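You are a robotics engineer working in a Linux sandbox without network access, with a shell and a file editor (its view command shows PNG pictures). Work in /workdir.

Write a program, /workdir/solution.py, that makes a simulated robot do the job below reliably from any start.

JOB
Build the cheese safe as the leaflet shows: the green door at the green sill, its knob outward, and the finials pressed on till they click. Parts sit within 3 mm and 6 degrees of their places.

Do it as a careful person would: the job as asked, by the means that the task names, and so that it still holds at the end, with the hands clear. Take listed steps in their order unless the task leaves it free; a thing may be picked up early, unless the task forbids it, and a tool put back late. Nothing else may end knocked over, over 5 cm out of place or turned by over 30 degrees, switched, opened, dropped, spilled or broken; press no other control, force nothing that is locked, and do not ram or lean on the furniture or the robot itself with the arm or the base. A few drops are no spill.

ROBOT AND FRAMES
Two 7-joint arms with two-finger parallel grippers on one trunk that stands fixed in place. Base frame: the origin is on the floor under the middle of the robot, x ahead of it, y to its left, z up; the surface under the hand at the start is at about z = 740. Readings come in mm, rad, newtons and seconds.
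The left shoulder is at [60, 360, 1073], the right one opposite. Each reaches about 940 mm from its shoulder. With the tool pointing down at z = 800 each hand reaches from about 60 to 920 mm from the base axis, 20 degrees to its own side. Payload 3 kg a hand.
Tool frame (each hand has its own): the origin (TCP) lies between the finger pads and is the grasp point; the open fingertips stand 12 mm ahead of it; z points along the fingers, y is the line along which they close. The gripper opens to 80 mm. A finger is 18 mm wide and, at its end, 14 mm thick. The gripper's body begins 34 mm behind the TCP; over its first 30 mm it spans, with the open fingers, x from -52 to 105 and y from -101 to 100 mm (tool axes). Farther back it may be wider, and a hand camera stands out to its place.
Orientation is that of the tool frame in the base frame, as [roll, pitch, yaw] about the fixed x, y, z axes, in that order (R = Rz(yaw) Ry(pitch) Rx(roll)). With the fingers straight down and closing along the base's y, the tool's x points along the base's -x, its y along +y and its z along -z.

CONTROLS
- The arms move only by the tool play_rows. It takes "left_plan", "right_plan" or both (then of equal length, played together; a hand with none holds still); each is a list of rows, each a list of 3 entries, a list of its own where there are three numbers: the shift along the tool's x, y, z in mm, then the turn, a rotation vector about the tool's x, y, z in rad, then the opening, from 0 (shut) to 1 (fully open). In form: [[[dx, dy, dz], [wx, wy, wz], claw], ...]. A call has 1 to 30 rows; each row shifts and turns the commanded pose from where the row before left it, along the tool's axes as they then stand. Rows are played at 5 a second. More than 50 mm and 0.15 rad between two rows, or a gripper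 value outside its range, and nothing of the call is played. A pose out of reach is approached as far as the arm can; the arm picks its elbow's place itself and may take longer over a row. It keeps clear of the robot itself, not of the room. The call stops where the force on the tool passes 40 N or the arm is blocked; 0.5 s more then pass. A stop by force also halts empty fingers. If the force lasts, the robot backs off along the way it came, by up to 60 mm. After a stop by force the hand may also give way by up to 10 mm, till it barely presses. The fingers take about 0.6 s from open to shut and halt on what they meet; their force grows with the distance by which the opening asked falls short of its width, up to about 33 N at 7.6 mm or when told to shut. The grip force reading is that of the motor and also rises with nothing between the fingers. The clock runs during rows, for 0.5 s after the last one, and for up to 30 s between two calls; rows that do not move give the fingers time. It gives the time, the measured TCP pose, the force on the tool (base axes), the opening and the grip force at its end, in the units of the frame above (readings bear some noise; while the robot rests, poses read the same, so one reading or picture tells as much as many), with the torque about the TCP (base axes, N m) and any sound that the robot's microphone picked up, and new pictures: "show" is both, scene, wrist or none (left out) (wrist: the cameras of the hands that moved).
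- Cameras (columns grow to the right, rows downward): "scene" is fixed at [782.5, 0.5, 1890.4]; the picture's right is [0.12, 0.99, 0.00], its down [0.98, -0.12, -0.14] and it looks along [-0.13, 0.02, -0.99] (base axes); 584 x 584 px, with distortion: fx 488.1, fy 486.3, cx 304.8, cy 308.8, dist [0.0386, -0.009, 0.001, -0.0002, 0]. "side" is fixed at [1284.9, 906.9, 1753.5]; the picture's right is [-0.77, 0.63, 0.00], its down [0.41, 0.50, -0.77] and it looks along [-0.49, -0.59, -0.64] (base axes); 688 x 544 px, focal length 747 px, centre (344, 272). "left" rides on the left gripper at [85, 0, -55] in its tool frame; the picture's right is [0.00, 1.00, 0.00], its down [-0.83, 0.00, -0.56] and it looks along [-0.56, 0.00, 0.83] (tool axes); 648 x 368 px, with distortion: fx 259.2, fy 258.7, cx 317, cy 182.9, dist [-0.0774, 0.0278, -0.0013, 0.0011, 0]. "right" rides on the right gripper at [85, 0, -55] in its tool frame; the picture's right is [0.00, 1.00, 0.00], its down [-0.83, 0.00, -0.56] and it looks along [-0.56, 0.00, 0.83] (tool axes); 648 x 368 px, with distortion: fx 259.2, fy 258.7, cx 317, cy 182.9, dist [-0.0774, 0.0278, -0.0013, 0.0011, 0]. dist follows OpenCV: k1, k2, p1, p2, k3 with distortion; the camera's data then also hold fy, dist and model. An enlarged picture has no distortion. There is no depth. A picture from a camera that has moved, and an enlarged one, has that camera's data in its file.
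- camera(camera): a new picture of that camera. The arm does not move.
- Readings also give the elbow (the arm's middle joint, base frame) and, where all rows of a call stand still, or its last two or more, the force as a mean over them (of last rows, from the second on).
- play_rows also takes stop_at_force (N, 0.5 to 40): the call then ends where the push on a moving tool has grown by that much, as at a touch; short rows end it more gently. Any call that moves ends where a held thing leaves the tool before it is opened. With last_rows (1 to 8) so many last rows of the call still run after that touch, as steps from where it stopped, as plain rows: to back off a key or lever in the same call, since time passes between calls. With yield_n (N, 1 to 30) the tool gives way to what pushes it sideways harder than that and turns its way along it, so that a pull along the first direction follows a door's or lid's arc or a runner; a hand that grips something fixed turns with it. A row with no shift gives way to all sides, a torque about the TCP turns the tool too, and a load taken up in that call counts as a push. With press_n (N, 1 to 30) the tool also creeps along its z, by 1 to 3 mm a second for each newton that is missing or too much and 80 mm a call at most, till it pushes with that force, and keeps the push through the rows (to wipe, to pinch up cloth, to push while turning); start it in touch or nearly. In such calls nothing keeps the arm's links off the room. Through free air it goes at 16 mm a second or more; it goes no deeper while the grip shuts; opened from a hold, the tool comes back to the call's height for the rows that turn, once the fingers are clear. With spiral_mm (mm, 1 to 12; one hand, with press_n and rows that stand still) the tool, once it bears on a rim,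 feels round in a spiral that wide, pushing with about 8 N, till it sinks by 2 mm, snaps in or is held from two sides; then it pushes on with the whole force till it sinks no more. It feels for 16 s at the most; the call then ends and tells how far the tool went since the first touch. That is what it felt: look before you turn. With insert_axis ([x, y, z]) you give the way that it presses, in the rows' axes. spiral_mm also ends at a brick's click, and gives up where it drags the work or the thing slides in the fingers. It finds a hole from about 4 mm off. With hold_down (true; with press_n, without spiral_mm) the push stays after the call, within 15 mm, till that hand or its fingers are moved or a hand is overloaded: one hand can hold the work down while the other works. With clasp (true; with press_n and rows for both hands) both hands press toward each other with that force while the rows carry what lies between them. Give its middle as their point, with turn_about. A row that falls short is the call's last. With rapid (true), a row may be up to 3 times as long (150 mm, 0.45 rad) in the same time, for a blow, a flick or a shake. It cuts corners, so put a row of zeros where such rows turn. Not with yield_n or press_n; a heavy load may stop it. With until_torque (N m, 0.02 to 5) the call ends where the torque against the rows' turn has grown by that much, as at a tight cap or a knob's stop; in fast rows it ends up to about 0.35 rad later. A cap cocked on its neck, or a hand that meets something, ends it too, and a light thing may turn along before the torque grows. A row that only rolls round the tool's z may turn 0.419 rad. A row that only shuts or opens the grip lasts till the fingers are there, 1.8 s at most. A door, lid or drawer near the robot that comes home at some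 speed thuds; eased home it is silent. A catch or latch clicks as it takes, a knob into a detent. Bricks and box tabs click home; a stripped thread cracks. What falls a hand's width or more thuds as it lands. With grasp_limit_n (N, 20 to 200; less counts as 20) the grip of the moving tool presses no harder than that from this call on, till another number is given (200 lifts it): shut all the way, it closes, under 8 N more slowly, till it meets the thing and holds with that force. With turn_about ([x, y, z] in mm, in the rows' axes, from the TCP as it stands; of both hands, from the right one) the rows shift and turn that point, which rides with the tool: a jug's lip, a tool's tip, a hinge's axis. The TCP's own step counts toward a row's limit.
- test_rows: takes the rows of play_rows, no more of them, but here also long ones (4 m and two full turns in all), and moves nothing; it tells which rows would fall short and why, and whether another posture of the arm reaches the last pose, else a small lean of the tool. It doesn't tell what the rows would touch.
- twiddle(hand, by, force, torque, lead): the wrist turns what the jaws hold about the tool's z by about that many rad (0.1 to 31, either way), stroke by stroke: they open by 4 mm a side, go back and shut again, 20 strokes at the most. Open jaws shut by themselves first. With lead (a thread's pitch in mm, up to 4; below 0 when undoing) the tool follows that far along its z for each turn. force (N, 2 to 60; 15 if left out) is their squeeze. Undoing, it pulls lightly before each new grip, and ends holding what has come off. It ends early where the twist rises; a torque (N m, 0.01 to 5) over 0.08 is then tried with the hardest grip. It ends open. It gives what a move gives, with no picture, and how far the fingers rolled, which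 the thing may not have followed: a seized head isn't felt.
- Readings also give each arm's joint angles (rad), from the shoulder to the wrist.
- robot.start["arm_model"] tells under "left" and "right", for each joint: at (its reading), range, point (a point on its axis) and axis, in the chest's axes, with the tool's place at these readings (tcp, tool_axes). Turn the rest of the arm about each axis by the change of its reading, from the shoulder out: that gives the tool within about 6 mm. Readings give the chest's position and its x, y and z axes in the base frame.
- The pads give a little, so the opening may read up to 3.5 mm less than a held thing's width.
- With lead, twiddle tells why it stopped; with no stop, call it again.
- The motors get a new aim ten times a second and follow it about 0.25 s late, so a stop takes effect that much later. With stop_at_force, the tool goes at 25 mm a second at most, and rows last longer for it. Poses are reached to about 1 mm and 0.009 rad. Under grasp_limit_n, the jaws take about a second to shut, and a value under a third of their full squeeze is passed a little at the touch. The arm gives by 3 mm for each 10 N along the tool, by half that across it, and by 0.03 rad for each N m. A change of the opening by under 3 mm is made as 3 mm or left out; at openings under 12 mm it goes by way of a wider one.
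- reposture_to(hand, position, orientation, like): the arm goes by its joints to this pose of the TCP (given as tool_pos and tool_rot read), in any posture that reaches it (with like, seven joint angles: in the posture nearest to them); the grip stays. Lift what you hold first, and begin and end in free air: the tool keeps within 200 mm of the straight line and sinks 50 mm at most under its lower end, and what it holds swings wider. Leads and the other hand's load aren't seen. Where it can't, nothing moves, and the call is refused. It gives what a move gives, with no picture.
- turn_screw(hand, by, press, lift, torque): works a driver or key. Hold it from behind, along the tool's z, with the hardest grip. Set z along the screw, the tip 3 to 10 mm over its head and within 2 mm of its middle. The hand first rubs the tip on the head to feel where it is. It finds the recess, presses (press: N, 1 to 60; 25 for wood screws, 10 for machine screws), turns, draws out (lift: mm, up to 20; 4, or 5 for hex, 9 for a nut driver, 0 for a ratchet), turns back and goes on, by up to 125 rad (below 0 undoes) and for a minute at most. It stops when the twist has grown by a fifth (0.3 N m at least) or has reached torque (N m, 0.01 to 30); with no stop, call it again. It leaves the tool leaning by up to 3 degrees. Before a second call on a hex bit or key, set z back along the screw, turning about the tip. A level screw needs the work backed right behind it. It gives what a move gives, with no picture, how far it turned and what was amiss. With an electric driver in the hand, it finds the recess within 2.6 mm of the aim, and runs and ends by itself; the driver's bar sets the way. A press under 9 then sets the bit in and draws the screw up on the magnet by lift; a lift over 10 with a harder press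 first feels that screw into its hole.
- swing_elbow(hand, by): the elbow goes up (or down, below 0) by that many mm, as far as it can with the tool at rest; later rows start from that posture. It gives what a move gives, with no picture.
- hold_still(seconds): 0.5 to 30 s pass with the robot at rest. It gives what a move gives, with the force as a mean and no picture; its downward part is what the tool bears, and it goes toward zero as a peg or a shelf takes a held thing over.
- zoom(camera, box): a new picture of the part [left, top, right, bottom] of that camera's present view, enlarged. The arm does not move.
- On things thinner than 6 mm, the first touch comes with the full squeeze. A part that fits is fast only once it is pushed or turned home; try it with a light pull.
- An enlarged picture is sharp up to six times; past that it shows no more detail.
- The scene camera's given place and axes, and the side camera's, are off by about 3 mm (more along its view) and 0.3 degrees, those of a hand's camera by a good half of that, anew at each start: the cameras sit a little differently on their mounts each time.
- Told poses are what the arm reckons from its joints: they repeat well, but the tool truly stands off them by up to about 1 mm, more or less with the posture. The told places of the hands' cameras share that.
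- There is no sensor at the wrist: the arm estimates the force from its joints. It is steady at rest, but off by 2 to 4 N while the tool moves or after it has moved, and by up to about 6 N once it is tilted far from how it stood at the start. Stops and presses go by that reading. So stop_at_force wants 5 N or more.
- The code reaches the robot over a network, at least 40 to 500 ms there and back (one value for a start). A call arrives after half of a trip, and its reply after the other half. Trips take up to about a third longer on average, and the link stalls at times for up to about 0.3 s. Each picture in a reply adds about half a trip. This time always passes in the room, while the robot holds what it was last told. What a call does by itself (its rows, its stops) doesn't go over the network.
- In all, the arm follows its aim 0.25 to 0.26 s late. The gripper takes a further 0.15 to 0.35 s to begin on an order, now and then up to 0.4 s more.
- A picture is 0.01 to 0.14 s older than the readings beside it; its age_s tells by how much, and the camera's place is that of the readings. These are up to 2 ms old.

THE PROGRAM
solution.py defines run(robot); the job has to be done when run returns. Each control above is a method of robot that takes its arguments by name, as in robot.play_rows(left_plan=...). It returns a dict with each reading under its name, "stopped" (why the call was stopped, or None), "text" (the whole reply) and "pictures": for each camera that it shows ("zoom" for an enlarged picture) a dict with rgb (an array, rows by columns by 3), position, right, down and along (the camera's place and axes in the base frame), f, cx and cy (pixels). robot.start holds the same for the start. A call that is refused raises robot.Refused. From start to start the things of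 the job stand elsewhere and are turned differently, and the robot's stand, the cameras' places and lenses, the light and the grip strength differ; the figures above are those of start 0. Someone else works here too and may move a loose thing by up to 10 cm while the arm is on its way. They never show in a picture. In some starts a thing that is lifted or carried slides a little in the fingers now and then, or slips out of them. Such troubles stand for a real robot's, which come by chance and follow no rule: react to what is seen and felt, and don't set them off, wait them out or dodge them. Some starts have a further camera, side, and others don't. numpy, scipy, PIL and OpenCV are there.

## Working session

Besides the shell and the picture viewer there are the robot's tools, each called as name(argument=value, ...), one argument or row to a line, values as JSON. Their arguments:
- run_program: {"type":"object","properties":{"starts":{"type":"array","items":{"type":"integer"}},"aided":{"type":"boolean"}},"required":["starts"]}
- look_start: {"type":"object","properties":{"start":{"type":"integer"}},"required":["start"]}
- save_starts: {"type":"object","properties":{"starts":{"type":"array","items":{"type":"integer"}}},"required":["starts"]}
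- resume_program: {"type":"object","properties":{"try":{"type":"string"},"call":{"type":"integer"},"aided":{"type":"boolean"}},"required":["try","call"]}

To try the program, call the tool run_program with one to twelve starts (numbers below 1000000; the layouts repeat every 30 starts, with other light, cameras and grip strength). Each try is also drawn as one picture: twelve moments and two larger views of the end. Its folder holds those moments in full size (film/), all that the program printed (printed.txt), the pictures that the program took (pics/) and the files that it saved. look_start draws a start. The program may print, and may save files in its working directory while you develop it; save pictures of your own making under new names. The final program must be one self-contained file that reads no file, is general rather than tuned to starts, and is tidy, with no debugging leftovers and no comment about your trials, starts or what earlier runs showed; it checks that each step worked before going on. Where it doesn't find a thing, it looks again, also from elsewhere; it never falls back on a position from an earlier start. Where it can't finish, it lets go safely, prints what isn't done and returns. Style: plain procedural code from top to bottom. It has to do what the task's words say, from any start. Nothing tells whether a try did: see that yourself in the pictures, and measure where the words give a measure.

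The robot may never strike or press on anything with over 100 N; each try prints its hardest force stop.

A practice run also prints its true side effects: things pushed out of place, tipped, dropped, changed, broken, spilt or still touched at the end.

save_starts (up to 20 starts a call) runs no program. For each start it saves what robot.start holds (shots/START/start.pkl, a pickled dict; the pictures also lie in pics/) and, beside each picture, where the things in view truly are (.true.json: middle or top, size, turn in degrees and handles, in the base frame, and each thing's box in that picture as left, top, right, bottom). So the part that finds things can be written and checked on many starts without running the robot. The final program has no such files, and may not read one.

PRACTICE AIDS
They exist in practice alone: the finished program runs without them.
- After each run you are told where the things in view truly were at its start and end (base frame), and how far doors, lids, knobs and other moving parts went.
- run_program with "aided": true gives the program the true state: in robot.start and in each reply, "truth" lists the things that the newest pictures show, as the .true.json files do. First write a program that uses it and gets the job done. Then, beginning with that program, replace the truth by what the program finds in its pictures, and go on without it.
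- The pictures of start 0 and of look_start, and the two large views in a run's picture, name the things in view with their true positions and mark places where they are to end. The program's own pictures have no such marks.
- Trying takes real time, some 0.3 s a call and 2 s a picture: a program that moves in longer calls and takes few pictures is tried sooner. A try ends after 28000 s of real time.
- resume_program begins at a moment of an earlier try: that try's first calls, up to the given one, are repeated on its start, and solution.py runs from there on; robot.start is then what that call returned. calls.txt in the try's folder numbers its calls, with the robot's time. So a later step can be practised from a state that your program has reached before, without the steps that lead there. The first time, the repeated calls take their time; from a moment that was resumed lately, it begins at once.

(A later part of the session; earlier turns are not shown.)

run_program(
  starts=[0,3,6,18,1,2,4,5],
  aided=true,
)

```text
start 0: the program ran to its end; ended at 716 s after 361 calls; force stops 0; side effects: none; picture: runs/031_start0/film.png
truly, at the start (base frame, mm): cheese safe floor middle [612.0, 49.0, 752.0], turned 96.0 degrees; grooved post middle [725.0, -145.0, 844.0], turned 90.0 degrees; grooved post middle [655.0, -145.0, 844.0], turned 180.0 degrees; grooved post middle [585.0, -145.0, 844.0], turned 90.0 degrees; grooved post middle [515.0, -145.0, 844.0], turned 0.0 degrees; gauze door middle [731.0, -285.0, 821.0], turned 90.0 degrees; gauze panel middle [655.0, -285.0, 821.0], turned 90.0 degrees; gauze panel middle [585.0, -285.0, 821.0], turned 90.0 degrees; gauze panel middle [515.0, -285.0, 821.0], turned 90.0 degrees;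 cheese safe roof middle [593.0, 314.0, 789.0], turned 87.0 degrees; wooden finial middle [737.0, 217.0, 768.0], turned 87.0 degrees; wooden finial middle [740.0, 277.0, 768.0], turned 87.0 degrees; wooden finial middle [743.0, 337.0, 768.0], turned 87.0 degrees; wooden finial middle [745.0, 397.0, 768.0], turned 87.0 degrees; panel board middle [620.0, -245.0, 754.0], turned 90.0 degrees; leaflet middle [350.0, 365.0, 873.0], turned 90.0 degrees
truly, at the end (base frame, mm): cheese safe floor middle [611.0, 50.0, 752.0], turned 96.0 degrees; grooved post middle [700.0, -21.0, 842.0], turned 97.0 degrees; grooved post middle [523.0, 120.0, 842.0], turned -83.0 degrees; grooved post middle [682.0, 138.0, 842.0], turned -174.0 degrees; grooved post middle [541.0, -39.0, 842.0], turned 6.0 degrees; gauze door middle [696.0, 58.0, 833.0], turned 96.0 degrees; gauze panel middle [602.0, 129.0, 833.0], turned 6.0 degrees; gauze panel middle [621.0, -30.0, 833.0], turned 6.0 degrees; gauze panel middle [532.0, 40.0, 833.0], turned 96.0 degrees; cheese safe roof middle [612.0, 49.0, 932.0], turned 96.0 degrees; wooden finial middle [541.0, -39.0, 933.0], turned -87.0 degrees; wooden finial middle [523.0, 120.0, 933.0], turned 94.0 degrees; wooden finial middle [700.0, -21.0, 933.0], turned 94.0 degrees; wooden finial middle [682.0, 138.0, 933.0], turned 94.0 degrees; copper jam pan middle [420.0, -860.0, 905.0], turned 90.0 degrees; leaflet middle [350.0, 365.0, 873.0], turned 90.0 degrees
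SLID door #214 s0.36 d[-2.9, -0.1, -0.8] r[-0.0, -12.4, -0.2] #214
The cheese safe is built. #361
calls 361 sim 715.4 real 926 #361

start 3: the program ran to its end; ended at 1172 s after 586 calls; force stops 0; side effects: none; picture: runs/031_start3/film.png
truly, at the start (base frame, mm): cheese safe floor middle [709.0, 44.0, 752.0], turned -174.0 degrees; grooved post middle [775.0, -145.0, 844.0], turned 90.0 degrees; grooved post middle [705.0, -145.0, 844.0], turned 180.0 degrees; grooved post middle [635.0, -145.0, 844.0], turned 90.0 degrees; grooved post middle [565.0, -145.0, 844.0], turned 0.0 degrees; gauze door middle [781.0, -285.0, 821.0], turned 90.0 degrees; gauze panel middle [705.0, -285.0, 821.0], turned 90.0 degrees; gauze panel middle [635.0, -285.0, 821.0], turned 90.0 degrees; gauze panel middle [565.0, -285.0, 821.0], turned 90.0 degrees; cheese safe roof middle [640.0, 305.0, 789.0], turned 90.0 degrees; wooden finial middle [779.0, 223.0, 764.0], turned -50.0 degrees; wooden finial middle [788.0, 275.0, 768.0], turned 90.0 degrees; wooden finial middle [788.0, 335.0, 768.0], turned 90.0 degrees; wooden finial middle [784.0, 377.0, 764.0], turned -160.0 degrees; leaflet middle [406.0, 346.0, 873.0], turned 90.0 degrees; roof board middle [670.0, 305.0, 751.0], turned 90.0 degrees
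truly, at the end (base frame, mm): cheese safe floor middle [637.0, 32.0, 752.0], turned -180.0 degrees; grooved post middle [558.0, -48.0, 842.0], turned 1.0 degrees; grooved post middle [718.0, -47.0, 842.0], turned 90.0 degrees; grooved post middle [717.0, 113.0, 842.0], turned -179.0 degrees; grooved post middle [556.0, 112.0, 842.0], turned -89.0 degrees; gauze door middle [637.0, 119.0, 833.0], turned -180.0 degrees; gauze panel middle [717.0, 34.0, 833.0], turned 90.0 degrees; gauze panel middle [638.0, -47.0, 833.0], turned 0.0 degrees; gauze panel middle [557.0, 32.0, 833.0], turned 90.0 degrees; cheese safe roof middle [637.0, 32.0, 931.0], turned 90.0 degrees; wooden finial middle [718.0, -47.0, 933.0], turned 76.0 degrees; wooden finial middle [717.0, 113.0, 933.0], turned 91.0 degrees; wooden finial middle [556.0, 112.0, 933.0], turned 91.0 degrees; wooden finial middle [558.0, -48.0, 933.0], turned 106.0 degrees; copper jam pan middle [470.0, -860.0, 905.0], turned 90.0 degrees; leaflet middle [406.0, 346.0, 873.0], turned 90.0 degrees
Taking stock again: the post 1 would not go in #172
The cheese safe is built. #586
calls 586 sim 1172.3 real 1436 #586

start 6: the program ran to its end; ended at 848 s after 439 calls; force stops 1, the hardest at 40 N; side effects: none; picture: runs/031_start6/film.png
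truly, at the start (base frame, mm): cheese safe floor middle [698.0, 83.0, 752.0], turned -3.0 degrees; grooved post middle [725.0, -95.0, 844.0], turned 90.0 degrees; grooved post middle [655.0, -95.0, 844.0], turned 180.0 degrees; grooved post middle [585.0, -95.0, 844.0], turned 90.0 degrees; grooved post middle [515.0, -95.0, 844.0], turned 0.0 degrees; gauze door middle [731.0, -235.0, 821.0], turned 90.0 degrees; gauze panel middle [655.0, -235.0, 821.0], turned 90.0 degrees; gauze panel middle [585.0, -235.0, 821.0], turned 90.0 degrees; gauze panel middle [515.0, -235.0, 821.0], turned 90.0 degrees; cheese safe roof middle [589.0, 347.0, 789.0], turned 93.0 degrees; wooden finial middle [743.0, 219.0, 756.0], turned -84.0 degrees; wooden finial middle [752.0, 286.0, 764.0], turned -48.0 degrees; wooden finial middle [735.0, 386.0, 768.0], turned 93.0 degrees; wooden finial middle [731.0, 446.0, 768.0], turned 93.0 degrees; leaflet middle [343.0, 420.0, 873.0], turned 90.0 degrees; panel board middle [620.0, -195.0, 754.0], turned 90.0 degrees
truly, at the end (base frame, mm): cheese safe floor middle [621.0, 75.0, 752.0], turned -1.0 degrees; grooved post middle [699.0, -7.0, 842.0], turned 88.0 degrees; grooved post middle [543.0, 157.0, 842.0], turned -92.0 degrees; grooved post middle [702.0, 154.0, 842.0], turned 178.0 degrees; grooved post middle [539.0, -3.0, 842.0], turned -1.0 degrees; gauze door middle [619.0, -10.0, 833.0], turned -1.0 degrees; gauze panel middle [623.0, 156.0, 833.0], turned -1.0 degrees; gauze panel middle [541.0, 77.0, 833.0], turned 89.0 degrees; gauze panel middle [701.0, 73.0, 833.0], turned 89.0 degrees; cheese safe roof middle [621.0, 75.0, 931.0], turned 89.0 degrees; wooden finial middle [539.0, -3.0, 933.0], turned 72.0 degrees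; wooden finial middle [543.0, 157.0, 933.0], turned 101.0 degrees; wooden finial middle [702.0, 154.0, 933.0], turned 91.0 degrees; wooden finial middle [699.0, -7.0, 933.0], turned 99.0 degrees; copper jam pan middle [420.0, -810.0, 905.0], turned 90.0 degrees; leaflet middle [343.0, 420.0, 873.0], turned 90.0 degrees
The cheese safe is built. #439
calls 439 sim 847.5 real 1062 #439

start 18: the program ran to its end; ended at 1065 s after 485 calls; force stops 0; side effects: none; picture: runs/031_start18/film.png
truly, at the start (base frame, mm): cheese safe floor middle [702.0, 80.0, 752.0], turned -87.0 degrees; grooved post middle [725.0, -95.0, 844.0], turned 90.0 degrees; grooved post middle [655.0, -95.0, 844.0], turned 180.0 degrees; grooved post middle [585.0, -95.0, 844.0], turned 90.0 degrees; grooved post middle [515.0, -95.0, 844.0], turned 0.0 degrees; gauze door middle [731.0, -235.0, 821.0], turned 90.0 degrees; gauze panel middle [655.0, -235.0, 821.0], turned 90.0 degrees; gauze panel middle [585.0, -235.0, 821.0], turned 90.0 degrees; gauze panel middle [515.0, -235.0, 821.0], turned 90.0 degrees; cheese safe roof middle [588.0, 358.0, 789.0], turned 90.0 degrees; wooden finial middle [742.0, 205.0, 752.0], turned -97.0 degrees; wooden finial middle [729.0, 291.0, 764.0], turned 172.0 degrees; wooden finial middle [736.0, 388.0, 768.0], turned 90.0 degrees; wooden finial middle [736.0, 448.0, 768.0], turned 90.0 degrees; panel board middle [620.0, -195.0, 754.0], turned 90.0 degrees; roof board middle [618.0, 358.0, 751.0], turned 90.0 degrees
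truly, at the end (base frame, mm): cheese safe floor middle [603.0, 84.0, 752.0], turned -90.0 degrees; grooved post middle [522.0, 163.0, 842.0], turned -90.0 degrees; grooved post middle [684.0, 4.0, 842.0], turned 91.0 degrees; grooved post middle [683.0, 165.0, 842.0], turned -180.0 degrees; grooved post middle [523.0, 3.0, 842.0], turned 0.0 degrees; gauze door middle [517.0, 83.0, 833.0], turned -90.0 degrees; gauze panel middle [603.0, 164.0, 833.0], turned 0.0 degrees; gauze panel middle [603.0, 4.0, 833.0], turned -179.0 degrees; gauze panel middle [683.0, 84.0, 833.0], turned 90.0 degrees; cheese safe roof middle [603.0, 84.0, 932.0], turned 90.0 degrees; wooden finial middle [522.0, 163.0, 933.0], turned -15.0 degrees; wooden finial middle [523.0, 3.0, 933.0], turned 107.0 degrees; wooden finial middle [684.0, 4.0, 933.0], turned 90.0 degrees; wooden finial middle [683.0, 165.0, 933.0], turned 90.0 degrees; copper jam pan middle [420.0, -810.0, 905.0], turned 90.0 degrees; leaflet middle [350.0, 415.0, 873.0], turned 90.0 degrees
SLID panel #269 s0.46 d[-0.2, 0.1, -0.2] r[0.1, 4.4, -0.1] #269
The cheese safe is built. #485
calls 485 sim 1065.0 real 1271 #485

start 1: the program ran to its end; ended at 779 s after 428 calls; force stops 0; side effects: none; picture: runs/031_start1/film.png
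truly, at the start (base frame, mm): cheese safe floor middle [650.0, -121.0, 752.0], turned 96.0 degrees; grooved post middle [775.0, -295.0, 844.0], turned 90.0 degrees; grooved post middle [705.0, -295.0, 844.0], turned 180.0 degrees; grooved post middle [635.0, -295.0, 844.0], turned 90.0 degrees; grooved post middle [565.0, -295.0, 844.0], turned 0.0 degrees; gauze door middle [781.0, -435.0, 821.0], turned 90.0 degrees; gauze panel middle [705.0, -435.0, 821.0], turned 90.0 degrees; gauze panel middle [635.0, -435.0, 821.0], turned 90.0 degrees; gauze panel middle [565.0, -435.0, 821.0], turned 90.0 degrees; cheese safe roof middle [642.0, 141.0, 789.0], turned 92.0 degrees; wooden finial middle [793.0, 56.0, 768.0], turned 92.0 degrees; wooden finial middle [791.0, 116.0, 768.0], turned 92.0 degrees; wooden finial middle [789.0, 176.0, 768.0], turned 92.0 degrees; wooden finial middle [787.0, 236.0, 768.0], turned 92.0 degrees; leaflet middle [396.0, 208.0, 873.0], turned 91.0 degrees; roof board middle [672.0, 142.0, 751.0], turned 92.0 degrees
truly, at the end (base frame, mm): cheese safe floor middle [650.0, -121.0, 752.0], turned 96.0 degrees; grooved post middle [739.0, -192.0, 842.0], turned 96.0 degrees; grooved post middle [562.0, -51.0, 842.0], turned -84.0 degrees; grooved post middle [720.0, -32.0, 842.0], turned -174.0 degrees; grooved post middle [580.0, -209.0, 842.0], turned 6.0 degrees; gauze door middle [736.0, -112.0, 833.0], turned 97.0 degrees; gauze panel middle [642.0, -41.0, 833.0], turned 6.0 degrees; gauze panel middle [660.0, -200.0, 833.0], turned 7.0 degrees; gauze panel middle [571.0, -130.0, 833.0], turned 96.0 degrees; cheese safe roof middle [650.0, -121.0, 932.0], turned -173.0 degrees; wooden finial middle [740.0, -192.0, 933.0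], turned 104.0 degrees; wooden finial middle [720.0, -32.0, 933.0], turned 98.0 degrees; wooden finial middle [580.0, -209.0, 933.0], turned 99.0 degrees; wooden finial middle [562.0, -51.0, 933.0], turned 98.0 degrees; checked napkin middle [452.0, -534.0, 765.0], its own corners [[430.0, -532.0, 752.0], [431.0, -419.0, 744.0], [450.0, -647.0, 772.0], [417.0, -595.0, 740.0]], 19% lying open
SLID roof #237 s0.46 d[0.4, -0.1, 0.8] r[-0.6, 5.6, -0.2] #237
Taking stock again: there is no way to take the next part #336
Taking stock again: there is no way to take the next part #358
The cheese safe is built. #428
calls 428 sim 778.9 real 1042 #428

start 2: the program ran to its end; ended at 858 s after 416 calls; force stops 0; side effects: none; picture: runs/031_start2/film.png
truly, at the start (base frame, mm): cheese safe floor middle [754.0, 20.0, 752.0], turned -90.0 degrees; grooved post middle [775.0, -145.0, 844.0], turned 90.0 degrees; grooved post middle [705.0, -145.0, 844.0], turned 180.0 degrees; grooved post middle [635.0, -145.0, 844.0], turned 90.0 degrees; grooved post middle [565.0, -145.0, 844.0], turned 0.0 degrees; gauze door middle [781.0, -285.0, 821.0], turned 90.0 degrees; gauze panel middle [705.0, -285.0, 821.0], turned 90.0 degrees; gauze panel middle [635.0, -285.0, 821.0], turned 90.0 degrees; gauze panel middle [565.0, -285.0, 821.0], turned 90.0 degrees; cheese safe roof middle [640.0, 305.0, 789.0], turned 90.0 degrees; wooden finial middle [776.0, 201.0, 764.0], turned -42.0 degrees; wooden finial middle [788.0, 275.0, 768.0], turned 90.0 degrees; wooden finial middle [788.0, 335.0, 768.0], turned 90.0 degrees; wooden finial middle [788.0, 395.0, 768.0], turned 90.0 degrees; leaflet middle [398.0, 369.0, 873.0], turned 89.0 degrees; copper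 jam pan middle [470.0, -860.0, 905.0], turned 90.0 degrees
truly, at the end (base frame, mm): cheese safe floor middle [654.0, 32.0, 752.0], turned -91.0 degrees; grooved post middle [574.0, 113.0, 842.0], turned -91.0 degrees; grooved post middle [733.0, -50.0, 842.0], turned 89.0 degrees; grooved post middle [573.0, -47.0, 842.0], turned 0.0 degrees; grooved post middle [735.0, 111.0, 842.0], turned 179.0 degrees; gauze door middle [568.0, 34.0, 833.0], turned -91.0 degrees; gauze panel middle [734.0, 32.0, 833.0], turned 89.0 degrees; gauze panel middle [654.0, 112.0, 833.0], turned -1.0 degrees; gauze panel middle [653.0, -48.0, 833.0], turned 179.0 degrees; cheese safe roof middle [653.0, 32.0, 932.0], turned 89.0 degrees; wooden finial middle [733.0, -50.0, 933.0], turned 72.0 degrees; wooden finial middle [735.0, 111.0, 933.0], turned 89.0 degrees; wooden finial middle [573.0, -47.0, 933.0], turned 89.0 degrees; wooden finial middle [574.0, 114.0, 933.0], turned 89.0 degrees; copper jam pan middle [470.0, -860.0, 905.0], turned 90.0 degrees; leaflet middle [398.0, 369.0, 873.0], turned 89.0 degrees
The cheese safe is built. #416
calls 416 sim 858.3 real 1087 #416

start 4: the program ran to its end; ended at 829 s after 382 calls; force stops 0; side effects: none; picture: runs/031_start4/film.png
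truly, at the start (base frame, mm): cheese safe floor middle [528.0, -60.0, 752.0], turned 94.0 degrees; grooved post middle [675.0, -245.0, 844.0], turned 90.0 degrees; grooved post middle [605.0, -245.0, 844.0], turned 180.0 degrees; grooved post middle [535.0, -245.0, 844.0], turned 90.0 degrees; grooved post middle [465.0, -245.0, 844.0], turned 0.0 degrees; gauze door middle [681.0, -385.0, 821.0], turned 90.0 degrees; gauze panel middle [605.0, -385.0, 821.0], turned 90.0 degrees; gauze panel middle [535.0, -385.0, 821.0], turned 90.0 degrees; gauze panel middle [465.0, -385.0, 821.0], turned 90.0 degrees; cheese safe roof middle [540.0, 202.0, 789.0], turned 91.0 degrees; wooden finial middle [690.0, 116.0, 768.0], turned 91.0 degrees; wooden finial middle [688.0, 176.0, 768.0], turned 91.0 degrees; wooden finial middle [687.0, 236.0, 768.0], turned 91.0 degrees; wooden finial middle [685.0, 296.0, 768.0], turned 91.0 degrees; roof board middle [570.0, 203.0, 751.0], turned 91.0 degrees; panel board middle [570.0, -345.0, 754.0], turned 90.0 degrees
truly, at the end (base frame, mm): cheese safe floor middle [530.0, -61.0, 752.0], turned 94.0 degrees; grooved post middle [604.0, 25.0, 842.0], turned -176.0 degrees; grooved post middle [616.0, -135.0, 842.0], turned 94.0 degrees; grooved post middle [444.0, 13.0, 842.0], turned -86.0 degrees; grooved post middle [456.0, -147.0, 842.0], turned 5.0 degrees; gauze door middle [615.0, -55.0, 833.0], turned 94.0 degrees; gauze panel middle [536.0, -141.0, 833.0], turned 4.0 degrees; gauze panel middle [523.0, 19.0, 833.0], turned 5.0 degrees; gauze panel middle [450.0, -66.0, 833.0], turned 94.0 degrees; cheese safe roof middle [530.0, -61.0, 932.0], turned 94.0 degrees; wooden finial middle [604.0, 25.0, 933.0], turned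 96.0 degrees; wooden finial middle [444.0, 13.0, 933.0], turned 96.0 degrees; wooden finial middle [616.0, -135.0, 933.0], turned 95.0 degrees; wooden finial middle [456.0, -147.0, 933.0], turned 96.0 degrees; checked napkin middle [352.0, -484.0, 765.0], its own corners [[330.0, -482.0, 752.0], [331.0, -369.0, 744.0], [350.0, -597.0, 772.0], [317.0, -545.0, 740.0]], 19% lying open; copper jam pan middle [370.0, -960.0, 905.0], turned 90.0 degrees
The cheese safe is built. #382
calls 382 sim 828.7 real 1069 #382

start 5: the program ran to its end; ended at 725 s after 405 calls; force stops 0; side effects: none; picture: runs/031_start5/film.png
truly, at the start (base frame, mm): cheese safe floor middle [623.0, 27.0, 752.0], turned 88.0 degrees; grooved post middle [675.0, -145.0, 844.0], turned 90.0 degrees; grooved post middle [605.0, -145.0, 844.0], turned 180.0 degrees; grooved post middle [535.0, -145.0, 844.0], turned 90.0 degrees; grooved post middle [465.0, -145.0, 844.0], turned 0.0 degrees; gauze door middle [681.0, -285.0, 821.0], turned 90.0 degrees; gauze panel middle [605.0, -285.0, 821.0], turned 90.0 degrees; gauze panel middle [535.0, -285.0, 821.0], turned 90.0 degrees; gauze panel middle [465.0, -285.0, 821.0], turned 90.0 degrees; cheese safe roof middle [544.0, 289.0, 789.0], turned 91.0 degrees; wooden finial middle [694.0, 201.0, 768.0], turned 91.0 degrees; wooden finial middle [693.0, 261.0, 768.0], turned 91.0 degrees; wooden finial middle [692.0, 321.0, 768.0], turned 91.0 degrees; wooden finial middle [689.0, 366.0, 764.0], turned -81.0 degrees; leaflet middle [302.0, 367.0, 873.0], turned 92.0 degrees; roof board middle [574.0, 289.0, 751.0], turned 91.0 degrees
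truly, at the end (base frame, mm): cheese safe floor middle [623.0, 27.0, 752.0], turned 88.0 degrees; grooved post middle [700.0, -56.0, 842.0], turned 87.0 degrees; grooved post middle [546.0, 110.0, 842.0], turned -92.0 degrees; grooved post middle [540.0, -50.0, 842.0], turned -2.0 degrees; grooved post middle [706.0, 105.0, 842.0], turned 179.0 degrees; gauze door middle [709.0, 24.0, 833.0], turned 88.0 degrees; gauze panel middle [620.0, -52.0, 833.0], turned 178.0 degrees; gauze panel middle [543.0, 31.0, 833.0], turned 88.0 degrees; gauze panel middle [626.0, 107.0, 833.0], turned 178.0 degrees; cheese safe roof middle [623.0, 27.0, 932.0], turned 88.0 degrees; wooden finial middle [546.0, 110.0, 933.0], turned 89.0 degrees; wooden finial middle [540.0, -50.0, 933.0], turned 89.0 degrees; wooden finial middle [706.0, 105.0, 933.0], turned 90.0 degrees; wooden finial middle [700.0, -56.0, 933.0], turned 101.0 degrees; copper jam pan middle [370.0, -860.0, 905.0], turned 90.0 degrees; leaflet middle [302.0, 367.0, 873.0], turned 92.0 degrees
The cheese safe is built. #405
calls 405 sim 724.9 real 981 #405
```

```bash
cd /workdir && grep -n "plan \|Taking\|TRUTH\|FOUND" runs/031_start1/log.txt | cut -c1-260 | tail -16; echo; grep -n "plan \|Taking\|TRUTH" runs/031_start3/log.txt | cut -c1-400 | head -12
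```

```text
69:#115 t227 plan panel 3: right c1.1 to set_in [618.0, -45.0] h112 tilt 0/0 yaw 90/7 q[-0.1, 0.3, -0.1, 1.6, 0.0, 1.2, -1.7] w2
77:#139 t275 plan panel 2: right c1.1 to set_in [637.0, -203.0] h112 tilt 0/0 yaw 90/7 q[-0.1, 0.1, -0.1, 1.9, 0.0, 1.1, -1.8] w2
88:#163 t321 plan panel 1: right c0.5 to set_in [573.0, -153.0] h112 tilt 0/0 yaw 90/96 q[-0.1, -0.1, -0.1, 2.2, -0.0, 1.1, -1.8] w2
97:#187 t366 plan door: right c0.5 to set_in [733.0, -135.0] h112 tilt 0/0 yaw 90/97 q[-0.1, 0.3, -0.1, 1.6, 0.0, 1.2, -1.7] w2
106:#215 t424 plan roof: left c0.9 to set_in [651.0, -120.0] h32 tilt 15/15 yaw -178/-84 q[0.2, 0.4, 0.2, 1.5, 0.0, 1.5, -2.8] w26
126:#262 t494 plan finial 1: left c1.0 to set_in [562.0, -50.0] h17 tilt 0/0 yaw -30/-24 q[0.1, 0.3, 0.1, 1.6, -0.0, 1.2, -0.3] w24
135:#287 t531 plan finial 2: left c1.7 to set_in [721.0, -33.0] h17 tilt 0/0 yaw -30/-24 q[0.2, 0.4, 0.1, 1.5, -0.1, 1.2, -0.2] w24
147:#314 t572 plan finial 3: left c1.6 to set_in [580.0, -210.0] h17 tilt 0/0 yaw 0/7 q[0.2, 0.4, 0.1, 1.6, -0.0, 1.2, 0.3] w24
159:Taking stock again: there is no way to take the next part
163:TRUTH at stock floor [650, -121, 752] 96; post [739, -192, 842] 96; post [562, -51, 842] -83; post [720, -32, 842] -174; post [580, -209, 842] 6; door [736, -112, 833] 97; panel [642, -41, 833] 6; panel [660, -200, 833] 7; panel [571, -130, 833] 96; roof [
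164:FOUND floor [650.6, -120.4, 764.0] y6.5 l0.0; rack [670.7, -394.8, 740.0] y0.2 l0.0; board [672.4, 143.4, 740.0] y1.9 l0.0; leaflet [396.6, 209.1, 740.0] y1.1 l0.0; finial 4 [792.2, 56.7, 752.0] y0.0 l0.0
166:Taking stock again: there is no way to take the next part
170:TRUTH at stock floor [650, -121, 752] 96; post [739, -192, 842] 96; post [562, -51, 842] -83; post [720, -32, 842] -174; post [580, -209, 842] 6; door [736, -112, 833] 97; panel [642, -41, 833] 6; panel [660, -200, 833] 7; panel [571, -130, 833] 96; roof [
171:FOUND floor [650.5, -120.2, 764.0] y6.5 l0.0; rack [670.4, -394.3, 740.0] y0.1 l0.0; board [672.9, 143.3, 740.0] y1.9 l0.0; leaflet [396.6, 209.1, 740.0] y1.1 l0.0; finial 4 [792.0, 57.0, 752.0] y0.0 l0.0
173:#379 t696 plan finial 4: left c2.8 to set_down [666.0, -36.0] h17 tilt 20/20 yaw -60/-23 q[-0.3, 0.4, 0.8, 1.7, -0.1, 0.8, -0.6] w24
178:#402 t738 plan finial 4: right c1.2 to set_in [739.0, -191.0] h17 tilt 0/0 yaw 0/-23 q[0.3, 0.4, 0.2, 1.6, -0.1, 1.2, 0.5] w24

28:#40 t97 plan finial 1: left c12.7 to set_down [683.0, 484.0] h15 tilt 0/0 yaw -142/-120 q[0.1, 0.3, 0.1, 1.6, -0.0, 1.2, -2.3] w40.578838324886476
37:#66 t159 plan post 4: right c1.7 to set_in [558.0, -49.0] h135 tilt 0/0 yaw 180/90 q[0.2, 0.3, 0.1, 1.6, -0.0, 1.2, -2.8] w24
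46:#86 t198 plan post 1: right c3.5 to set_in [716.0, 112.0] h135 tilt 15/15 yaw 180/1 q[0.2, 0.2, 0.2, 1.8, 0.1, 1.4, -2.8] w24
87:Taking stock again: the post 1 would not go in
111:TRUTH at stock floor [637, 32, 752] -180; post [557, -48, 842] 0; post [705, -145, 844] 180; post [635, -145, 844] 90; post [565, -145, 844] -2; door [781, -285, 821] 90; panel [705, -285, 821] 90; panel [635, -285, 821] 90; panel [565, -285, 821] 90; roof [640, 305, 789] 90; finial [683, 486, 752] 91 t90; finial [788, 275, 768] 90; finial [788, 335, 768] 90; finial [784, 377, 764] -164 t90
113:#226 t469 plan post 1: right c11.5 to set_in [557.0, 111.0] h135 tilt 15/15 yaw 177/90 q[0.2, 0.1, 0.2, 1.8, 0.1, 1.4, -2.7] w24
121:#247 t513 plan post 2: left c1.0 to set_in [716.0, 113.0] h135 tilt 15/15 yaw 180/-90 q[1.1, 0.3, -0.3, 1.7, -0.1, 0.9, -2.3] w24
133:#273 t563 plan post 3: right c0.6 to set_in [718.0, -46.0] h135 tilt 0/0 yaw 90/0 q[0.2, 0.3, 0.1, 1.6, -0.1, 1.2, -1.2] w24
146:#302 t629 plan panel 3: right c1.4 to set_in [718.0, 10.0] h112 tilt 0/0 yaw 90/90 q[0.0, 0.3, 0.0, 1.7, -0.0, 1.2, -1.5] w2
155:#326 t678 plan panel 2: right c1.1 to set_in [614.0, -48.0] h112 tilt 0/0 yaw 90/0 q[0.0, 0.1, 0.0, 2.0, -0.0, 1.1, -1.5] w2
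163:#350 t730 plan panel 1: right c0.6 to set_in [558.0, 8.0] h112 tilt 0/0 yaw 90/90 q[0.1, -0.1, 0.0, 2.2, 0.0, 1.0, -1.5] w2
171:#374 t778 plan door: right c0.9 to set_in [660.0, 113.0] h112 tilt 8/8 yaw 90/-180 q[0.1, 0.4, 0.0, 1.6, -0.2, 1.2, -1.4] w2
```

```bash
cd /workdir && sed -n 46,90p runs/031_start3/log.txt | cut -c1-250; sed -n 147,180p runs/031_start1/log.txt | cut -c1-220
```

```text
#86 t198 plan post 1: right c3.5 to set_in [716.0, 112.0] h135 tilt 15/15 yaw 180/1 q[0.2, 0.2, 0.2, 1.8, 0.1, 1.4, -2.8] w24
    fit11 post [21] s0.46 d[-0.3, 0.2, 0.8] r[-0.0, -0.0, -1.6] -> [565.0, -146.2, 766.6] y-1.9 l0.0
      true#95 post [714, 112, 1052] -179
    fit12 postH [22] s0.51 d[-0.7, 0.2, 1.5] r[0.3, 0.5, 0.1] -> [715.4, 111.0, 973.4] y-179.4 l0.6
    fit13 comb [22] s0.43 d[0.3, -0.8, -0.7] r[0.0, -0.0, -0.0] -> [637.1, 31.5, 763.3] y90.5 l0.0
    fit14 postH [23] s0.53 d[-1.4, -0.1, 1.4] r[0.1, 0.4, -0.0] -> [717.8, 112.5, 822.9] y-179.8 l0.2
    fit15 comb [23] s0.37 d[-2.8, -1.9, -2.0] r[0.0, -0.0, -0.1] -> [639.1, 28.8, 761.2] y90.4 l0.0
    #100 r [715.3, 109.2, 912.5] F[1.5, -1.5, 1.8] w23.6 {'stop_at_force': 8} | stopped in row 4 (right hand): TOUCH
    fit16 postH [24] s0.49 d[-0.6, 0.0, 0.2] r[0.1, -0.7, -0.0] -> [721.1, 109.0, 827.6] y-179.4 l0.7
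    fit17 comb [24] s0.37 d[-0.8, -0.2, -1.0] r[0.0, 0.0, 0.1] -> [639.3, 28.0, 760.3] y90.5 l0.0
    #105 r [715.8, 108.3, 912.2] F[0.4, -1.1, 0.5] w23.6 {'stop_at_force': 8} | stopped in row 4 (right hand): TOUCH
    fit18 postH [25] s0.54 d[0.5, -0.3, 0.1] r[0.2, -0.1, 0.0] -> [718.4, 107.4, 833.7] y-179.5 l0.4
    fit19 comb [25] s0.40 d[0.0, 0.2, -0.0] r[0.0, 0.0, -0.1] -> [639.1, 28.0, 760.2] y90.4 l0.0
    #111 r [717.6, 110.2, 912.1] F[1.1, -1.3, 0.2] w23.6 {'stop_at_force': 8} | stopped in row 4 (right hand): TOUCH
    #115 r [714.9, 109.0, 912.1] F[1.4, -0.1, 1.0] w23.6 {'stop_at_force': 8} | stopped in row 4 (right hand): TOUCH
      true#118 post [714, 109, 907] -179
    fit20 postH [26] s0.50 d[-0.2, 0.1, -0.5] r[0.1, -0.0, 0.1] -> [718.1, 108.7, 827.4] y-179.7 l0.3
    fit21 comb [26] s0.39 d[0.2, -0.0, -0.0] r[0.0, 0.0, -0.1] -> [639.2, 28.2, 760.2] y90.4 l0.0
    #121 r [715.3, 110.1, 912.0] F[0.6, -0.5, 1.9] w23.6 {'stop_at_force': 8} | stopped in row 4 (right hand): TOUCH
    #124 r [715.4, 107.7, 911.9] F[0.7, -0.2, 1.3] w23.6 {'stop_at_force': 8} | stopped in row 3 (right hand): TOUCH
      true#127 post [714, 109, 899] -179
    fit22 postH [27] s0.49 d[0.1, -0.0, 0.4] r[-0.0, 0.4, 0.1] -> [717.4, 108.3, 820.1] y-179.7 l0.5
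    fit23 comb [27] s0.40 d[0.1, 0.1, 0.4] r[0.0, 0.0, 0.1] -> [639.1, 28.3, 760.6] y90.5 l0.0
    #129 r [718.2, 110.5, 912.0] F[1.2, -1.8, 0.7] w23.6 {'stop_at_force': 8} | stopped in row 4 (right hand): TOUCH
    #133 r [712.2, 109.3, 912.1] F[0.9, -0.8, 1.2] w23.6 {'stop_at_force': 8} | stopped in row 4 (right hand): TOUCH
    fit24 postH [28] s0.50 d[-0.1, 0.0, -0.0] r[0.1, 0.2, 0.0] -> [717.6, 108.8, 834.4] y-179.8 l0.4
    fit25 comb [28] s0.36 d[-0.4, -0.2, -0.3] r[0.0, 0.0, 0.0] -> [639.2, 28.0, 760.3] y90.5 l0.0
    #139 r [717.9, 110.5, 911.5] F[0.7, 0.2, 0.3] w23.6 {'stop_at_force': 8} | stopped in row 3 (right hand): TOUCH
    #143 r [713.8, 106.2, 912.0] F[0.1, 0.2, 1.2] w23.6 {'stop_at_force': 8} | stopped in row 4 (right hand): TOUCH
    fit26 postH [29] s0.50 d[-0.0, 0.0, -0.2] r[0.1, -0.0, 0.1] -> [718.0, 108.4, 827.7] y-179.9 l0.3
    fit27 comb [29] s0.36 d[-0.3, -0.2, -0.4] r[0.0, 0.0, -0.0] -> [639.4, 27.6, 759.9] y90.4 l0.0
    #149 r [717.2, 107.1, 912.0] F[1.2, -0.5, 0.5] w23.6 {'stop_at_force': 8} | stopped in row 3 (right hand): TOUCH
    #153 r [713.4, 110.9, 912.0] F[1.5, -0.8, 0.1] w23.6 {'stop_at_force': 8} | stopped in row 4 (right hand): TOUCH
    fit28 postH [30] s0.48 d[-0.0, -0.1, 0.3] r[0.0, 0.0, 0.1] -> [718.6, 107.9, 819.6] y-179.4 l0.2
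    fit29 comb [30] s0.38 d[0.5, 0.0, 0.4] r[0.0, 0.0, -0.1] -> [639.4, 28.2, 760.3] y90.4 l0.0
    #158 r [715.4, 111.6, 912.1] F[1.2, 0.2, 0.9] w23.6 {'stop_at_force': 8} | stopped in row 4 (right hand): TOUCH
    #162 r [715.8, 105.7, 912.1] F[0.4, -1.0, 0.1] w23.6 {'stop_at_force': 8} | stopped in row 4 (right hand): TOUCH
    fit30 postH [31] s0.52 d[-0.2, 0.1, -0.3] r[0.1, 0.2, 0.1] -> [718.9, 107.3, 834.3] y180.0 l0.3
    fit31 comb [31] s0.36 d[-0.4, 0.1, -0.4] r[0.0, 0.0, 0.0] -> [639.3, 27.7, 759.9] y90.4 l0.0
    #168 r [720.5, 109.6, 912.0] F[0.1, -0.1, -0.4] w23.6 {'stop_at_force': 8} | stopped in row 4 (right hand): TOUCH
    #171 r [711.1, 107.6, 911.8] F[0.9, -0.5, 0.7] w23.6 {'stop_at_force': 8} | stopped in row 3 (right hand): TOUCH
Taking stock again: the post 1 would not go in
    fit32 postH [32] s0.47 d[0.9, 0.4, -0.8] r[-0.1, 0.5, -0.3] -> [565.1, -143.6, 975.3] y-1.0 l1.4
    fit33 comb [32] s0.52 d[-0.5, -0.9, 0.7] r[-0.0, -0.0, -0.2] -> [669.8, -246.6, 740.7] y-0.3 l0.0
    fit34 postH [33] s0.48 d[0.7, 0.1, -0.5] r[0.2, -0.3, -0.4] -> [565.6, -146.9, 827.4] y-1.6 l0.3
#314 t572 plan finial 3: left c1.6 to set_in [580.0, -210.0] h17 tilt 0/0 yaw 0/7 q[0.2, 0.4, 0.1, 1.6, -0.0, 1.2, 0.3] w24
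    fit69 finial [77] s0.68 d[1.0, -0.5, -1.3] r[0.0, -0.0, 0.0] -> [789.6, 176.1, 750.7] y0.0 l0.0
    fit70 finialH [78] s0.73 d[0.4, 0.2, 2.1] r[0.1, 0.6, -0.0] -> [579.1, -210.3, 984.9] y6.5 l0.4
    fit71 comb [78] s0.51 d[0.1, 0.6, 0.5] r[-0.0, 0.0, 0.1] -> [650.7, -120.9, 764.1] y6.6 l0.0
    fit72 finialH [79] s0.73 d[-0.2, -0.3, -0.1] r[-0.1, 0.1, 0.0] -> [581.0, -209.5, 946.6] y6.6 l0.5
    fit73 comb [78, 79] s0.48 d[0.1, 0.1, -0.0] r[-0.0, 0.0, -0.1] -> [650.8, -120.8, 764.0] y6.5 l0.0
      true#328 roof [651, -121, 932] -173
    #328 l [580.7, -208.6, 935.2] F[-0.3, 0.2, 2.1] w23.1 {'stop_at_force': 8} | stopped in row 8 (left hand): TOUCH
      true#329 roof [651, -121, 931] -173
    #332 l [581.2, -209.3, 933.6] F[-0.1, -0.1, 11.3] w23.1 {} | heard: snap
      true#333 finial [721, -32, 933] 98
    fit74 finial* [80] s0.75 d[-0.7, 0.3, -1.1] r[0.1, 0.0, 0.0] -> [579.7, -209.1, 914.9] y6.5 l0.1
Taking stock again: there is no way to take the next part
    fit75 comb* [81, 82, 83, 84, 85, 86] s0.42 d[-0.1, 0.4, -0.8] r[0.0, -0.0, 0.0] -> [650.6, -120.4, 763.3] y6.5 l0.0
    fit76 rack* [81, 82, 83, 84, 85, 86] s0.45 d[-0.1, -0.1, -1.3] r[-0.0, 0.0, -0.0] -> [670.7, -394.8, 738.7] y0.2 l0.0
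    fit77 board* [81, 82, 83, 84, 85, 86] s0.41 d[0.3, -0.1, -1.5] r[-0.0, -0.0, 0.0] -> [672.4, 143.4, 738.5] y1.9 l0.0
TRUTH at stock floor [650, -121, 752] 96; post [739, -192, 842] 96; post [562, -51, 842] -83; post [720, -32, 842] -174; post [580, -209, 842] 6; door [736, -112, 833] 97; panel [642, -41, 833] 6; panel [660, -200, 833] 
FOUND floor [650.6, -120.4, 764.0] y6.5 l0.0; rack [670.7, -394.8, 740.0] y0.2 l0.0; board [672.4, 143.4, 740.0] y1.9 l0.0; leaflet [396.6, 209.1, 740.0] y1.1 l0.0; finial 4 [792.2, 56.7, 752.0] y0.0 l0.0
    finial_in [89, 90] [792.0, 57.0, 767.0] ([792.0, 57.0, 769.6], [-0.0, -0.02, 1.0])
Taking stock again: there is no way to take the next part
    fit78 comb* [91, 92, 93, 94, 95, 96] s0.43 d[-0.2, 0.2, -0.8] r[-0.0, -0.0, 0.0] -> [650.5, -120.2, 763.2] y6.5 l0.0
    fit79 rack* [91, 92, 93, 94, 95, 96] s0.41 d[-0.3, 0.5, -1.7] r[-0.0, 0.0, -0.1] -> [670.4, -394.3, 738.3] y0.1 l0.0
    fit80 board* [91, 92, 93, 94, 95, 96] s0.39 d[0.5, -0.1, -1.3] r[-0.0, -0.0, 0.1] -> [672.9, 143.3, 738.7] y1.9 l0.0
TRUTH at stock floor [650, -121, 752] 96; post [739, -192, 842] 96; post [562, -51, 842] -83; post [720, -32, 842] -174; post [580, -209, 842] 6; door [736, -112, 833] 97; panel [642, -41, 833] 6; panel [660, -200, 833] 
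FOUND floor [650.5, -120.2, 764.0] y6.5 l0.0; rack [670.4, -394.3, 740.0] y0.1 l0.0; board [672.9, 143.3, 740.0] y1.9 l0.0; leaflet [396.6, 209.1, 740.0] y1.1 l0.0; finial 4 [792.0, 57.0, 752.0] y0.0 l0.0
    finial_in [99, 100] [792.0, 57.0, 767.0] ([792.2, 57.1, 769.5], [-0.0, -0.02, 1.0])
#379 t696 plan finial 4: left c2.8 to set_down [666.0, -36.0] h17 tilt 20/20 yaw -60/-23 q[-0.3, 0.4, 0.8, 1.7, -0.1, 0.8, -0.6] w24
    fit81 finial [101] s0.72 d[0.9, -2.3, -0.9] r[0.0, -0.0, 0.0] -> [793.1, 54.9, 751.1] y0.0 l0.0
    fit82 finialH [102] s0.63 d[-0.5, -0.3, -0.3] r[-0.2, 0.1, 0.0] -> [665.6, -36.5, 961.3] y-23.8 l0.1
    #391 l [665.4, -35.7, 932.1] F[0.0, 0.0, 0.8] w23.1 {'stop_at_force': 8} | stopped in row 5 (left hand): TOUCH
    finial_in [103, 104] [666.0, -36.0, 931.0] ([665.0, -35.4, 931.9], [-0.0, -0.0, 1.0])
#402 t738 plan finial 4: right c1.2 to set_in [739.0, -191.0] h17 tilt 0/0 yaw 0/-23 q[0.3, 0.4, 0.2, 1.6, -0.1, 1.2, 0.5] w24
    fit83 finial [105] s0.75 d[0.0, 0.4, -0.3] r[0.0, -0.0, -0.0] -> [665.1, -35.0, 915.7] y-0.0 l0.0
    fit84 finialH [106] s0.70 d[-1.0, 0.5, 0.6] r[-0.1, 0.4, -0.1] -> [739.8, -190.3, 988.7] y-23.5 l0.7
```

```bash
cd /workdir && cat t30.py; cat src/b_vision.py
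```

```text
from lib import *
import sys
ims=[]
for a in sys.argv[2:]:
    n,k=a.split(':'); f=loadfit(n,int(k))
    for v in f['views'][-1:]: ims.append(draw(v,[(f['model'],f['result'])],float(sys.argv[1]),f['others']))
tile(ims,'pics/a.png',2)


# ---------------------------------------------------------------- pictures

def as_view(picture, correction=(0, 0, 0)):
    """A picture with its camera's pose; correction moves the camera along its own axes."""
    axes = np.column_stack([picture["right"], picture["down"], picture["along"]])
    rgb = np.asarray(picture["rgb"])
    return {"pose": frame(Rotation.from_matrix(axes).as_matrix(), picture["position"]) @ shift(*correction),
            "f": np.array([picture["f"], picture.get("fy", picture["f"])]), "c": np.array([picture["cx"], picture["cy"]]),
            "dist": picture.get("dist"), "size": np.array(rgb.shape[1::-1]),
            "rgb": cv2.GaussianBlur(rgb.astype(np.float32), (0, 0), 0.6)}


def project(view, points):
    """Pixels of points in the base frame; those behind the camera land far outside."""
    local = (np.asarray(points, float) - view["pose"][:3, 3]) @ view["pose"][:3, :3]
    depth = np.maximum(local[..., 2], 1.0)
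    x, y = local[..., 0] / depth, local[..., 1] / depth
    if view["dist"] is not None:
        k1, k2, p1, p2, k3 = view["dist"]
        r2 = np.minimum(x * x + y * y, 3.0)
        gain = 1 + r2 * (k1 + r2 * (k2 + r2 * k3))
        x, y = x * gain + 2 * p1 * x * y + p2 * (r2 + 2 * x * x), y * gain + p1 * (r2 + 2 * y * y) + 2 * p2 * x * y
    pixels = np.stack([x, y], -1) * view["f"] + view["c"]
    return np.where(local[..., 2:] > 1.0, np.clip(pixels, -1e4, 1e4), -1e4)


def sight_line(view, pixel):
    flat = (np.asarray(pixel, float) - view["c"]) / view["f"]
    if view["dist"] is not None:
        flat = cv2.undistortPoints(flat.reshape(1, 1, 2), np.eye(3), np.array(view["dist"], float)).ravel()
    return unit(view["pose"][:3, :3] @ [flat[0], flat[1], 1.0])


def inside(view, pixels, border=2):
    return np.all((pixels > border) & (pixels < view["size"] - border), -1)


def sample(image, pixels):
    """Image values at an (n, m, 2) array of pixel places."""
    grid = (pixels - 0.5).astype(np.float32)
    return cv2.remap(image, grid[..., 0], grid[..., 1], cv2.INTER_LINEAR, borderMode=cv2.BORDER_REPLICATE)


def green(rgb):
    """How green each colour is, from 0 to 1."""
    return np.clip(10 * (rgb[..., 1] - np.maximum(rgb[..., 0], rgb[..., 2])) / (rgb[..., 1] + 12), 0, 1)


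def cool(rgb):
    """How far each colour is from that of wood, from 0 to 1."""
    return np.clip(7 * ((rgb[..., 1] + 4) / (rgb[..., 0] + 6) - 0.76), 0, 1)


def white(rgb):
    return np.clip(5 * (rgb.min(-1) / (rgb.max(-1) + 20) - 0.5), 0, 1)


def hidden(eye, points, boxes):
    """Which points lie behind or inside one of the boxes, seen from eye."""
    if not len(boxes) or not len(points):
        return np.zeros(len(points), bool)
    poses, halves = np.array([b[0] for b in boxes]), np.array([b[1] for b in boxes]) - 0.15
    start = np.einsum("bji,bj->bi", poses[:, :3, :3], eye - poses[:, :3, 3])[:, None]
    way = (points - eye) @ poses[:, :3, :3]
    way[np.abs(way) < 1e-9] = 1e-9
    a, b = (-halves[:, None] - start) / way, (halves[:, None] - start) / way
    enter, leave = np.minimum(a, b).max(-1), np.maximum(a, b).min(-1)
    return ((enter < leave) & (enter < 1) & (leave > 0)).any(0)


def behind_turned(eye, points, at, profile):
    """Which points are hidden by a turned solid; all in the solid's own frame."""
    steps = np.concatenate([np.arange(0.5, 6, 0.75), np.arange(6, 60, 2.0)])
    way = points[:, None] + unit(eye - points)[:, None] * steps[:, None] - at
    radius = np.interp(way[..., 2], profile[:, 1], profile[:, 0], left=0, right=0)
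    return (np.hypot(way[..., 0], way[..., 1]) < radius - 0.12).any(1)


def turned_edges(eye, at, profile):
    """The rims of a turned solid and the lines where it turns away from the eye."""
    edges = [e for radius, z in profile for e in circle(at[0], at[1], at[2] + z, radius)]
    eye = eye - at
    for (r0, z0), (r1, z1) in zip(profile, profile[1:]):
        cosine = (r0 + (r1 - r0) * (eye[2] - z0) / (z1 - z0)) / max(np.hypot(eye[0], eye[1]), 1e-6)
        if abs(cosine) < 1:
            for side in (-1, 1):
                a = np.arctan2(eye[1], eye[0]) + side * np.arccos(cosine)
                edges.append(at + np.array([[r * np.cos(a), r * np.sin(a), z] for r, z in ((r0, z0), (r1, z1))]))
    return edges


def edge_points(view, model, pose, others, most):
    """Points on the model's edges that this view can see, and the edges' directions there."""
    eye = view["pose"][:3, 3]
    own_eye = carry(inverse(pose), eye)
    edges = list(model["edges"]) + [e for at, profile in model["turned"] for e in turned_edges(own_eye, at, profile)]
    edges = np.array(edges)
    ends = carry(pose, edges)
    depth = np.maximum((ends - eye) @ view["pose"][:3, 2], 20.0)
    across = np.linalg.norm(np.cross(ends[:, 1] - ends[:, 0], unit(ends.mean(1) - eye)), axis=1)
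    length = across * view["f"][0] / depth.mean(1)
    count = np.clip(np.ceil(length / 5), 1, 150).astype(int)
    which = np.repeat(np.arange(len(edges)), count)
    part = np.concatenate([(np.arange(n) + 0.5) / n for n in count])[:, None]
    own = edges[which, 0] * (1 - part) + edges[which, 1] * part
    points = carry(pose, own)
    keep = np.flatnonzero(inside(view, project(view, points), 4) & (length[which] > 0.8))
    keep = keep[~hidden(eye, points[keep], placed(pose, model["boxes"]) + list(others) + view.get("hiders", []))]
    for at, profile in model["turned"]:
        keep = keep[~behind_turned(own_eye, own[keep], at, profile)]
    if len(keep) > most:
        keep = keep[np.linspace(0, len(keep) - 1, most).astype(int)]
    return points[keep], unit(ends[which[keep], 1] - ends[which[keep], 0])


def edges_near(view, pixels, normals, reach, most=8):
    """Across each point: how far off the strongest edges of the picture lie (px), and how marked they are (0 to 1)."""
    offsets = np.arange(-reach - 2, reach + 2.1, 0.5 if reach < 16 else 1.0)
    step = offsets[1] - offsets[0]
    line = pixels[:, None] + normals[:, None] * offsets[:, None]
    tangents = normals[:, None, ::-1] * [-1, 1]
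    colours = np.mean([sample(view["rgb"], line + tangents * k) for k in (-3, -1.5, 0, 1.5, 3)], 0)
    span = int(round(1 / step))
    slope = np.zeros(colours.shape[:2])
    slope[:, span:-span] = (np.linalg.norm(colours[:, 2 * span:] - colours[:, :-2 * span], axis=-1)
                            / (np.linalg.norm(colours[:, span:-span], axis=-1) + 50))
    left, mid, right = slope[:, :-2], slope[:, 1:-1], slope[:, 2:]
    peaks = np.where((mid > left) & (mid >= right) & (left > 0) & (right > 0) & inside(view, line[:, 1:-1], 1), mid, 0)
    best = np.argsort(-peaks, 1)[:, :most]
    left, mid, right, height = (np.take_along_axis(a, best, 1) for a in (left, mid, right, peaks))
    where = offsets[1:-1][best] + step * np.clip(0.5 * (left - right) / (left - 2 * mid + right - 1e-9), -0.5, 0.5)
    return where, height ** 2 / (height ** 2 + 0.04 ** 2)


def nudged(pose, axes, change):
    """The pose shifted by change[:3] and turned by change[3:] (rad), along and about the given axes."""
    return axes @ frame(Rotation.from_rotvec(change[3:]).as_matrix(), change[:3]) @ inverse(axes) @ pose


def edge_evidence(views, model, pose, axes, spread, others, most=450):
    """For each visible edge point: its motion across the edge per unit of spread, the picture's edges
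    near it, and their strength. Distances count in units of what a good fit may miss by."""
    moves, found, strengths = [], [], []
    for view in views:
        points, ways = edge_points(view, model, pose, others, most)
        if not len(points):
            continue
        pixels = project(view, points)
        normals = unit(project(view, points + 0.1 * ways) - pixels)[:, ::-1] * [-1, 1]
        motions = [np.tile(a, (len(points), 1)) for a in axes[:3, :3].T]
        motions += [np.cross(a, points - axes[:3, 3]) for a in axes[:3, :3].T]
        move = np.column_stack([((project(view, points + 1e-3 * m) - pixels) * normals).sum(1) * 1e3 for m in motions]) * spread
        depth = (points - view["pose"][:3, 3]) @ view["pose"][:3, 2]
        slack = np.hypot(0.45, 0.13 * view["f"][0] / depth)[:, None]
        reach = np.clip(np.percentile(np.linalg.norm(move, axis=1), 90) * 1.2 + 3 * slack.mean(), 3, 160)
        where, strength = edges_near(view, pixels, normals, int(reach))
        moves.append(move / slack)
        found.append(where / slack)
        strengths.append(strength)
    if not moves:
        return np.zeros((0, 6)), np.zeros((0, 8)), np.zeros((0, 8))
    return np.vstack(moves), np.vstack(found), np.vstack(strengths)


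def settle(moves, found, strengths, guesses, widths, middle):
    """Lets each guess slide to the nearest agreement of model and picture; gives the guesses and, for a shift
    along each axis, the share of the edges that would tell of it and that the pictures bear out."""
    weight = 40.0 / len(moves)
    for width in widths:
        miss = found[None] - (guesses @ moves.T)[..., None]
        pull = strengths * np.exp(-0.5 * (miss / width) ** 2)
        nearest = pull.argmax(-1)[..., None]
        miss, pull = np.take_along_axis(miss, nearest, -1)[..., 0], np.take_along_axis(pull, nearest, -1)[..., 0]
        stiff = np.einsum("gn,ni,nj->gij", pull * weight / width ** 2, moves, moves) + 2 * np.eye(6)
        force = (pull * weight / width ** 2 * miss) @ moves + 2 * (middle - guesses)
        guesses = guesses + np.linalg.solve(stiff, force[..., None])[..., 0]
    return guesses, pull @ (np.abs(moves[:, :3]) / np.abs(moves[:, :3]).sum(0))


def fit(views, model, pose, spread, axes=None, others=()):
    """The pose near the given one at which the model's edges lie on the pictures' edges, and how well they do (0 to 1).
    spread: how far it may be off along (mm) and about (degrees) the axes; others: boxes that may hide it."""
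    axes = pose if axes is None else axes
    spread = np.array(spread, float) * [1, 1, 1, DEG, DEG, DEG] + 1e-6
    moves, found, strengths = edge_evidence(views, model, pose, axes, spread, others)
    if len(moves) < 12:
        return pose, 0.0
    trials = np.vstack([np.zeros(6), qmc.Sobol(6, seed=1).random_base2(12) * 2 - 1])
    sizes = np.sqrt((moves ** 2).mean(0))
    width = 1.5
    while np.prod(np.maximum(sizes / width, 1)) > len(trials) / 4:
        width *= 1.15
    few = np.linspace(0, len(moves) - 1, min(len(moves), 250)).astype(int)
    grid = np.arange(-200, 201) * width / 4
    table = (strengths[few, :, None] * np.exp(-0.5 * ((found[few, :, None] - grid) / width) ** 2)).max(1)
    cells = np.clip(np.rint(trials @ moves[few].T * 4 / width).astype(int) + 200, 0, 400)
    best = np.argsort(-table[np.arange(len(few)), cells].mean(1))[:40]
    widths = np.concatenate([np.geomspace(width, 1.2, 8), [1.2, 1.2]])
    guesses, support = settle(moves[few], found[few], strengths[few], np.vstack([trials[best], trials[:1]]), widths, 0)
    change = guesses[np.argmax(support.mean(1) - 0.01 * (guesses ** 2).sum(1))]
    for widths in ((2.5, 2, 1.5, 1.2), (1.5, 1.2, 1.2)):
        now = nudged(pose, axes, change * spread)
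        moves, found, strengths = edge_evidence(views, model, now, nudged(axes, axes, change * spread), spread * 0.1, others)
        if len(moves) < 12:
            return now, 0.0
        step, support = settle(moves * 10, found, strengths, np.zeros((1, 6)), widths, -change)
        change = change + step[0]
    return nudged(pose, axes, change * spread), float(support.min())


def best_fit(views, model, starts, spread, axes=None, others=()):
    """The best of the fits from several poses; the first has a small lead. Given axes ride along with the thing."""
    fits = [fit(views, model, start, spread, None if axes is None else start @ inverse(starts[0]) @ axes, others) for start in starts]
    return fits[np.argmax([support + 0.03 * (k == 0) for k, (_, support) in enumerate(fits)])]
```

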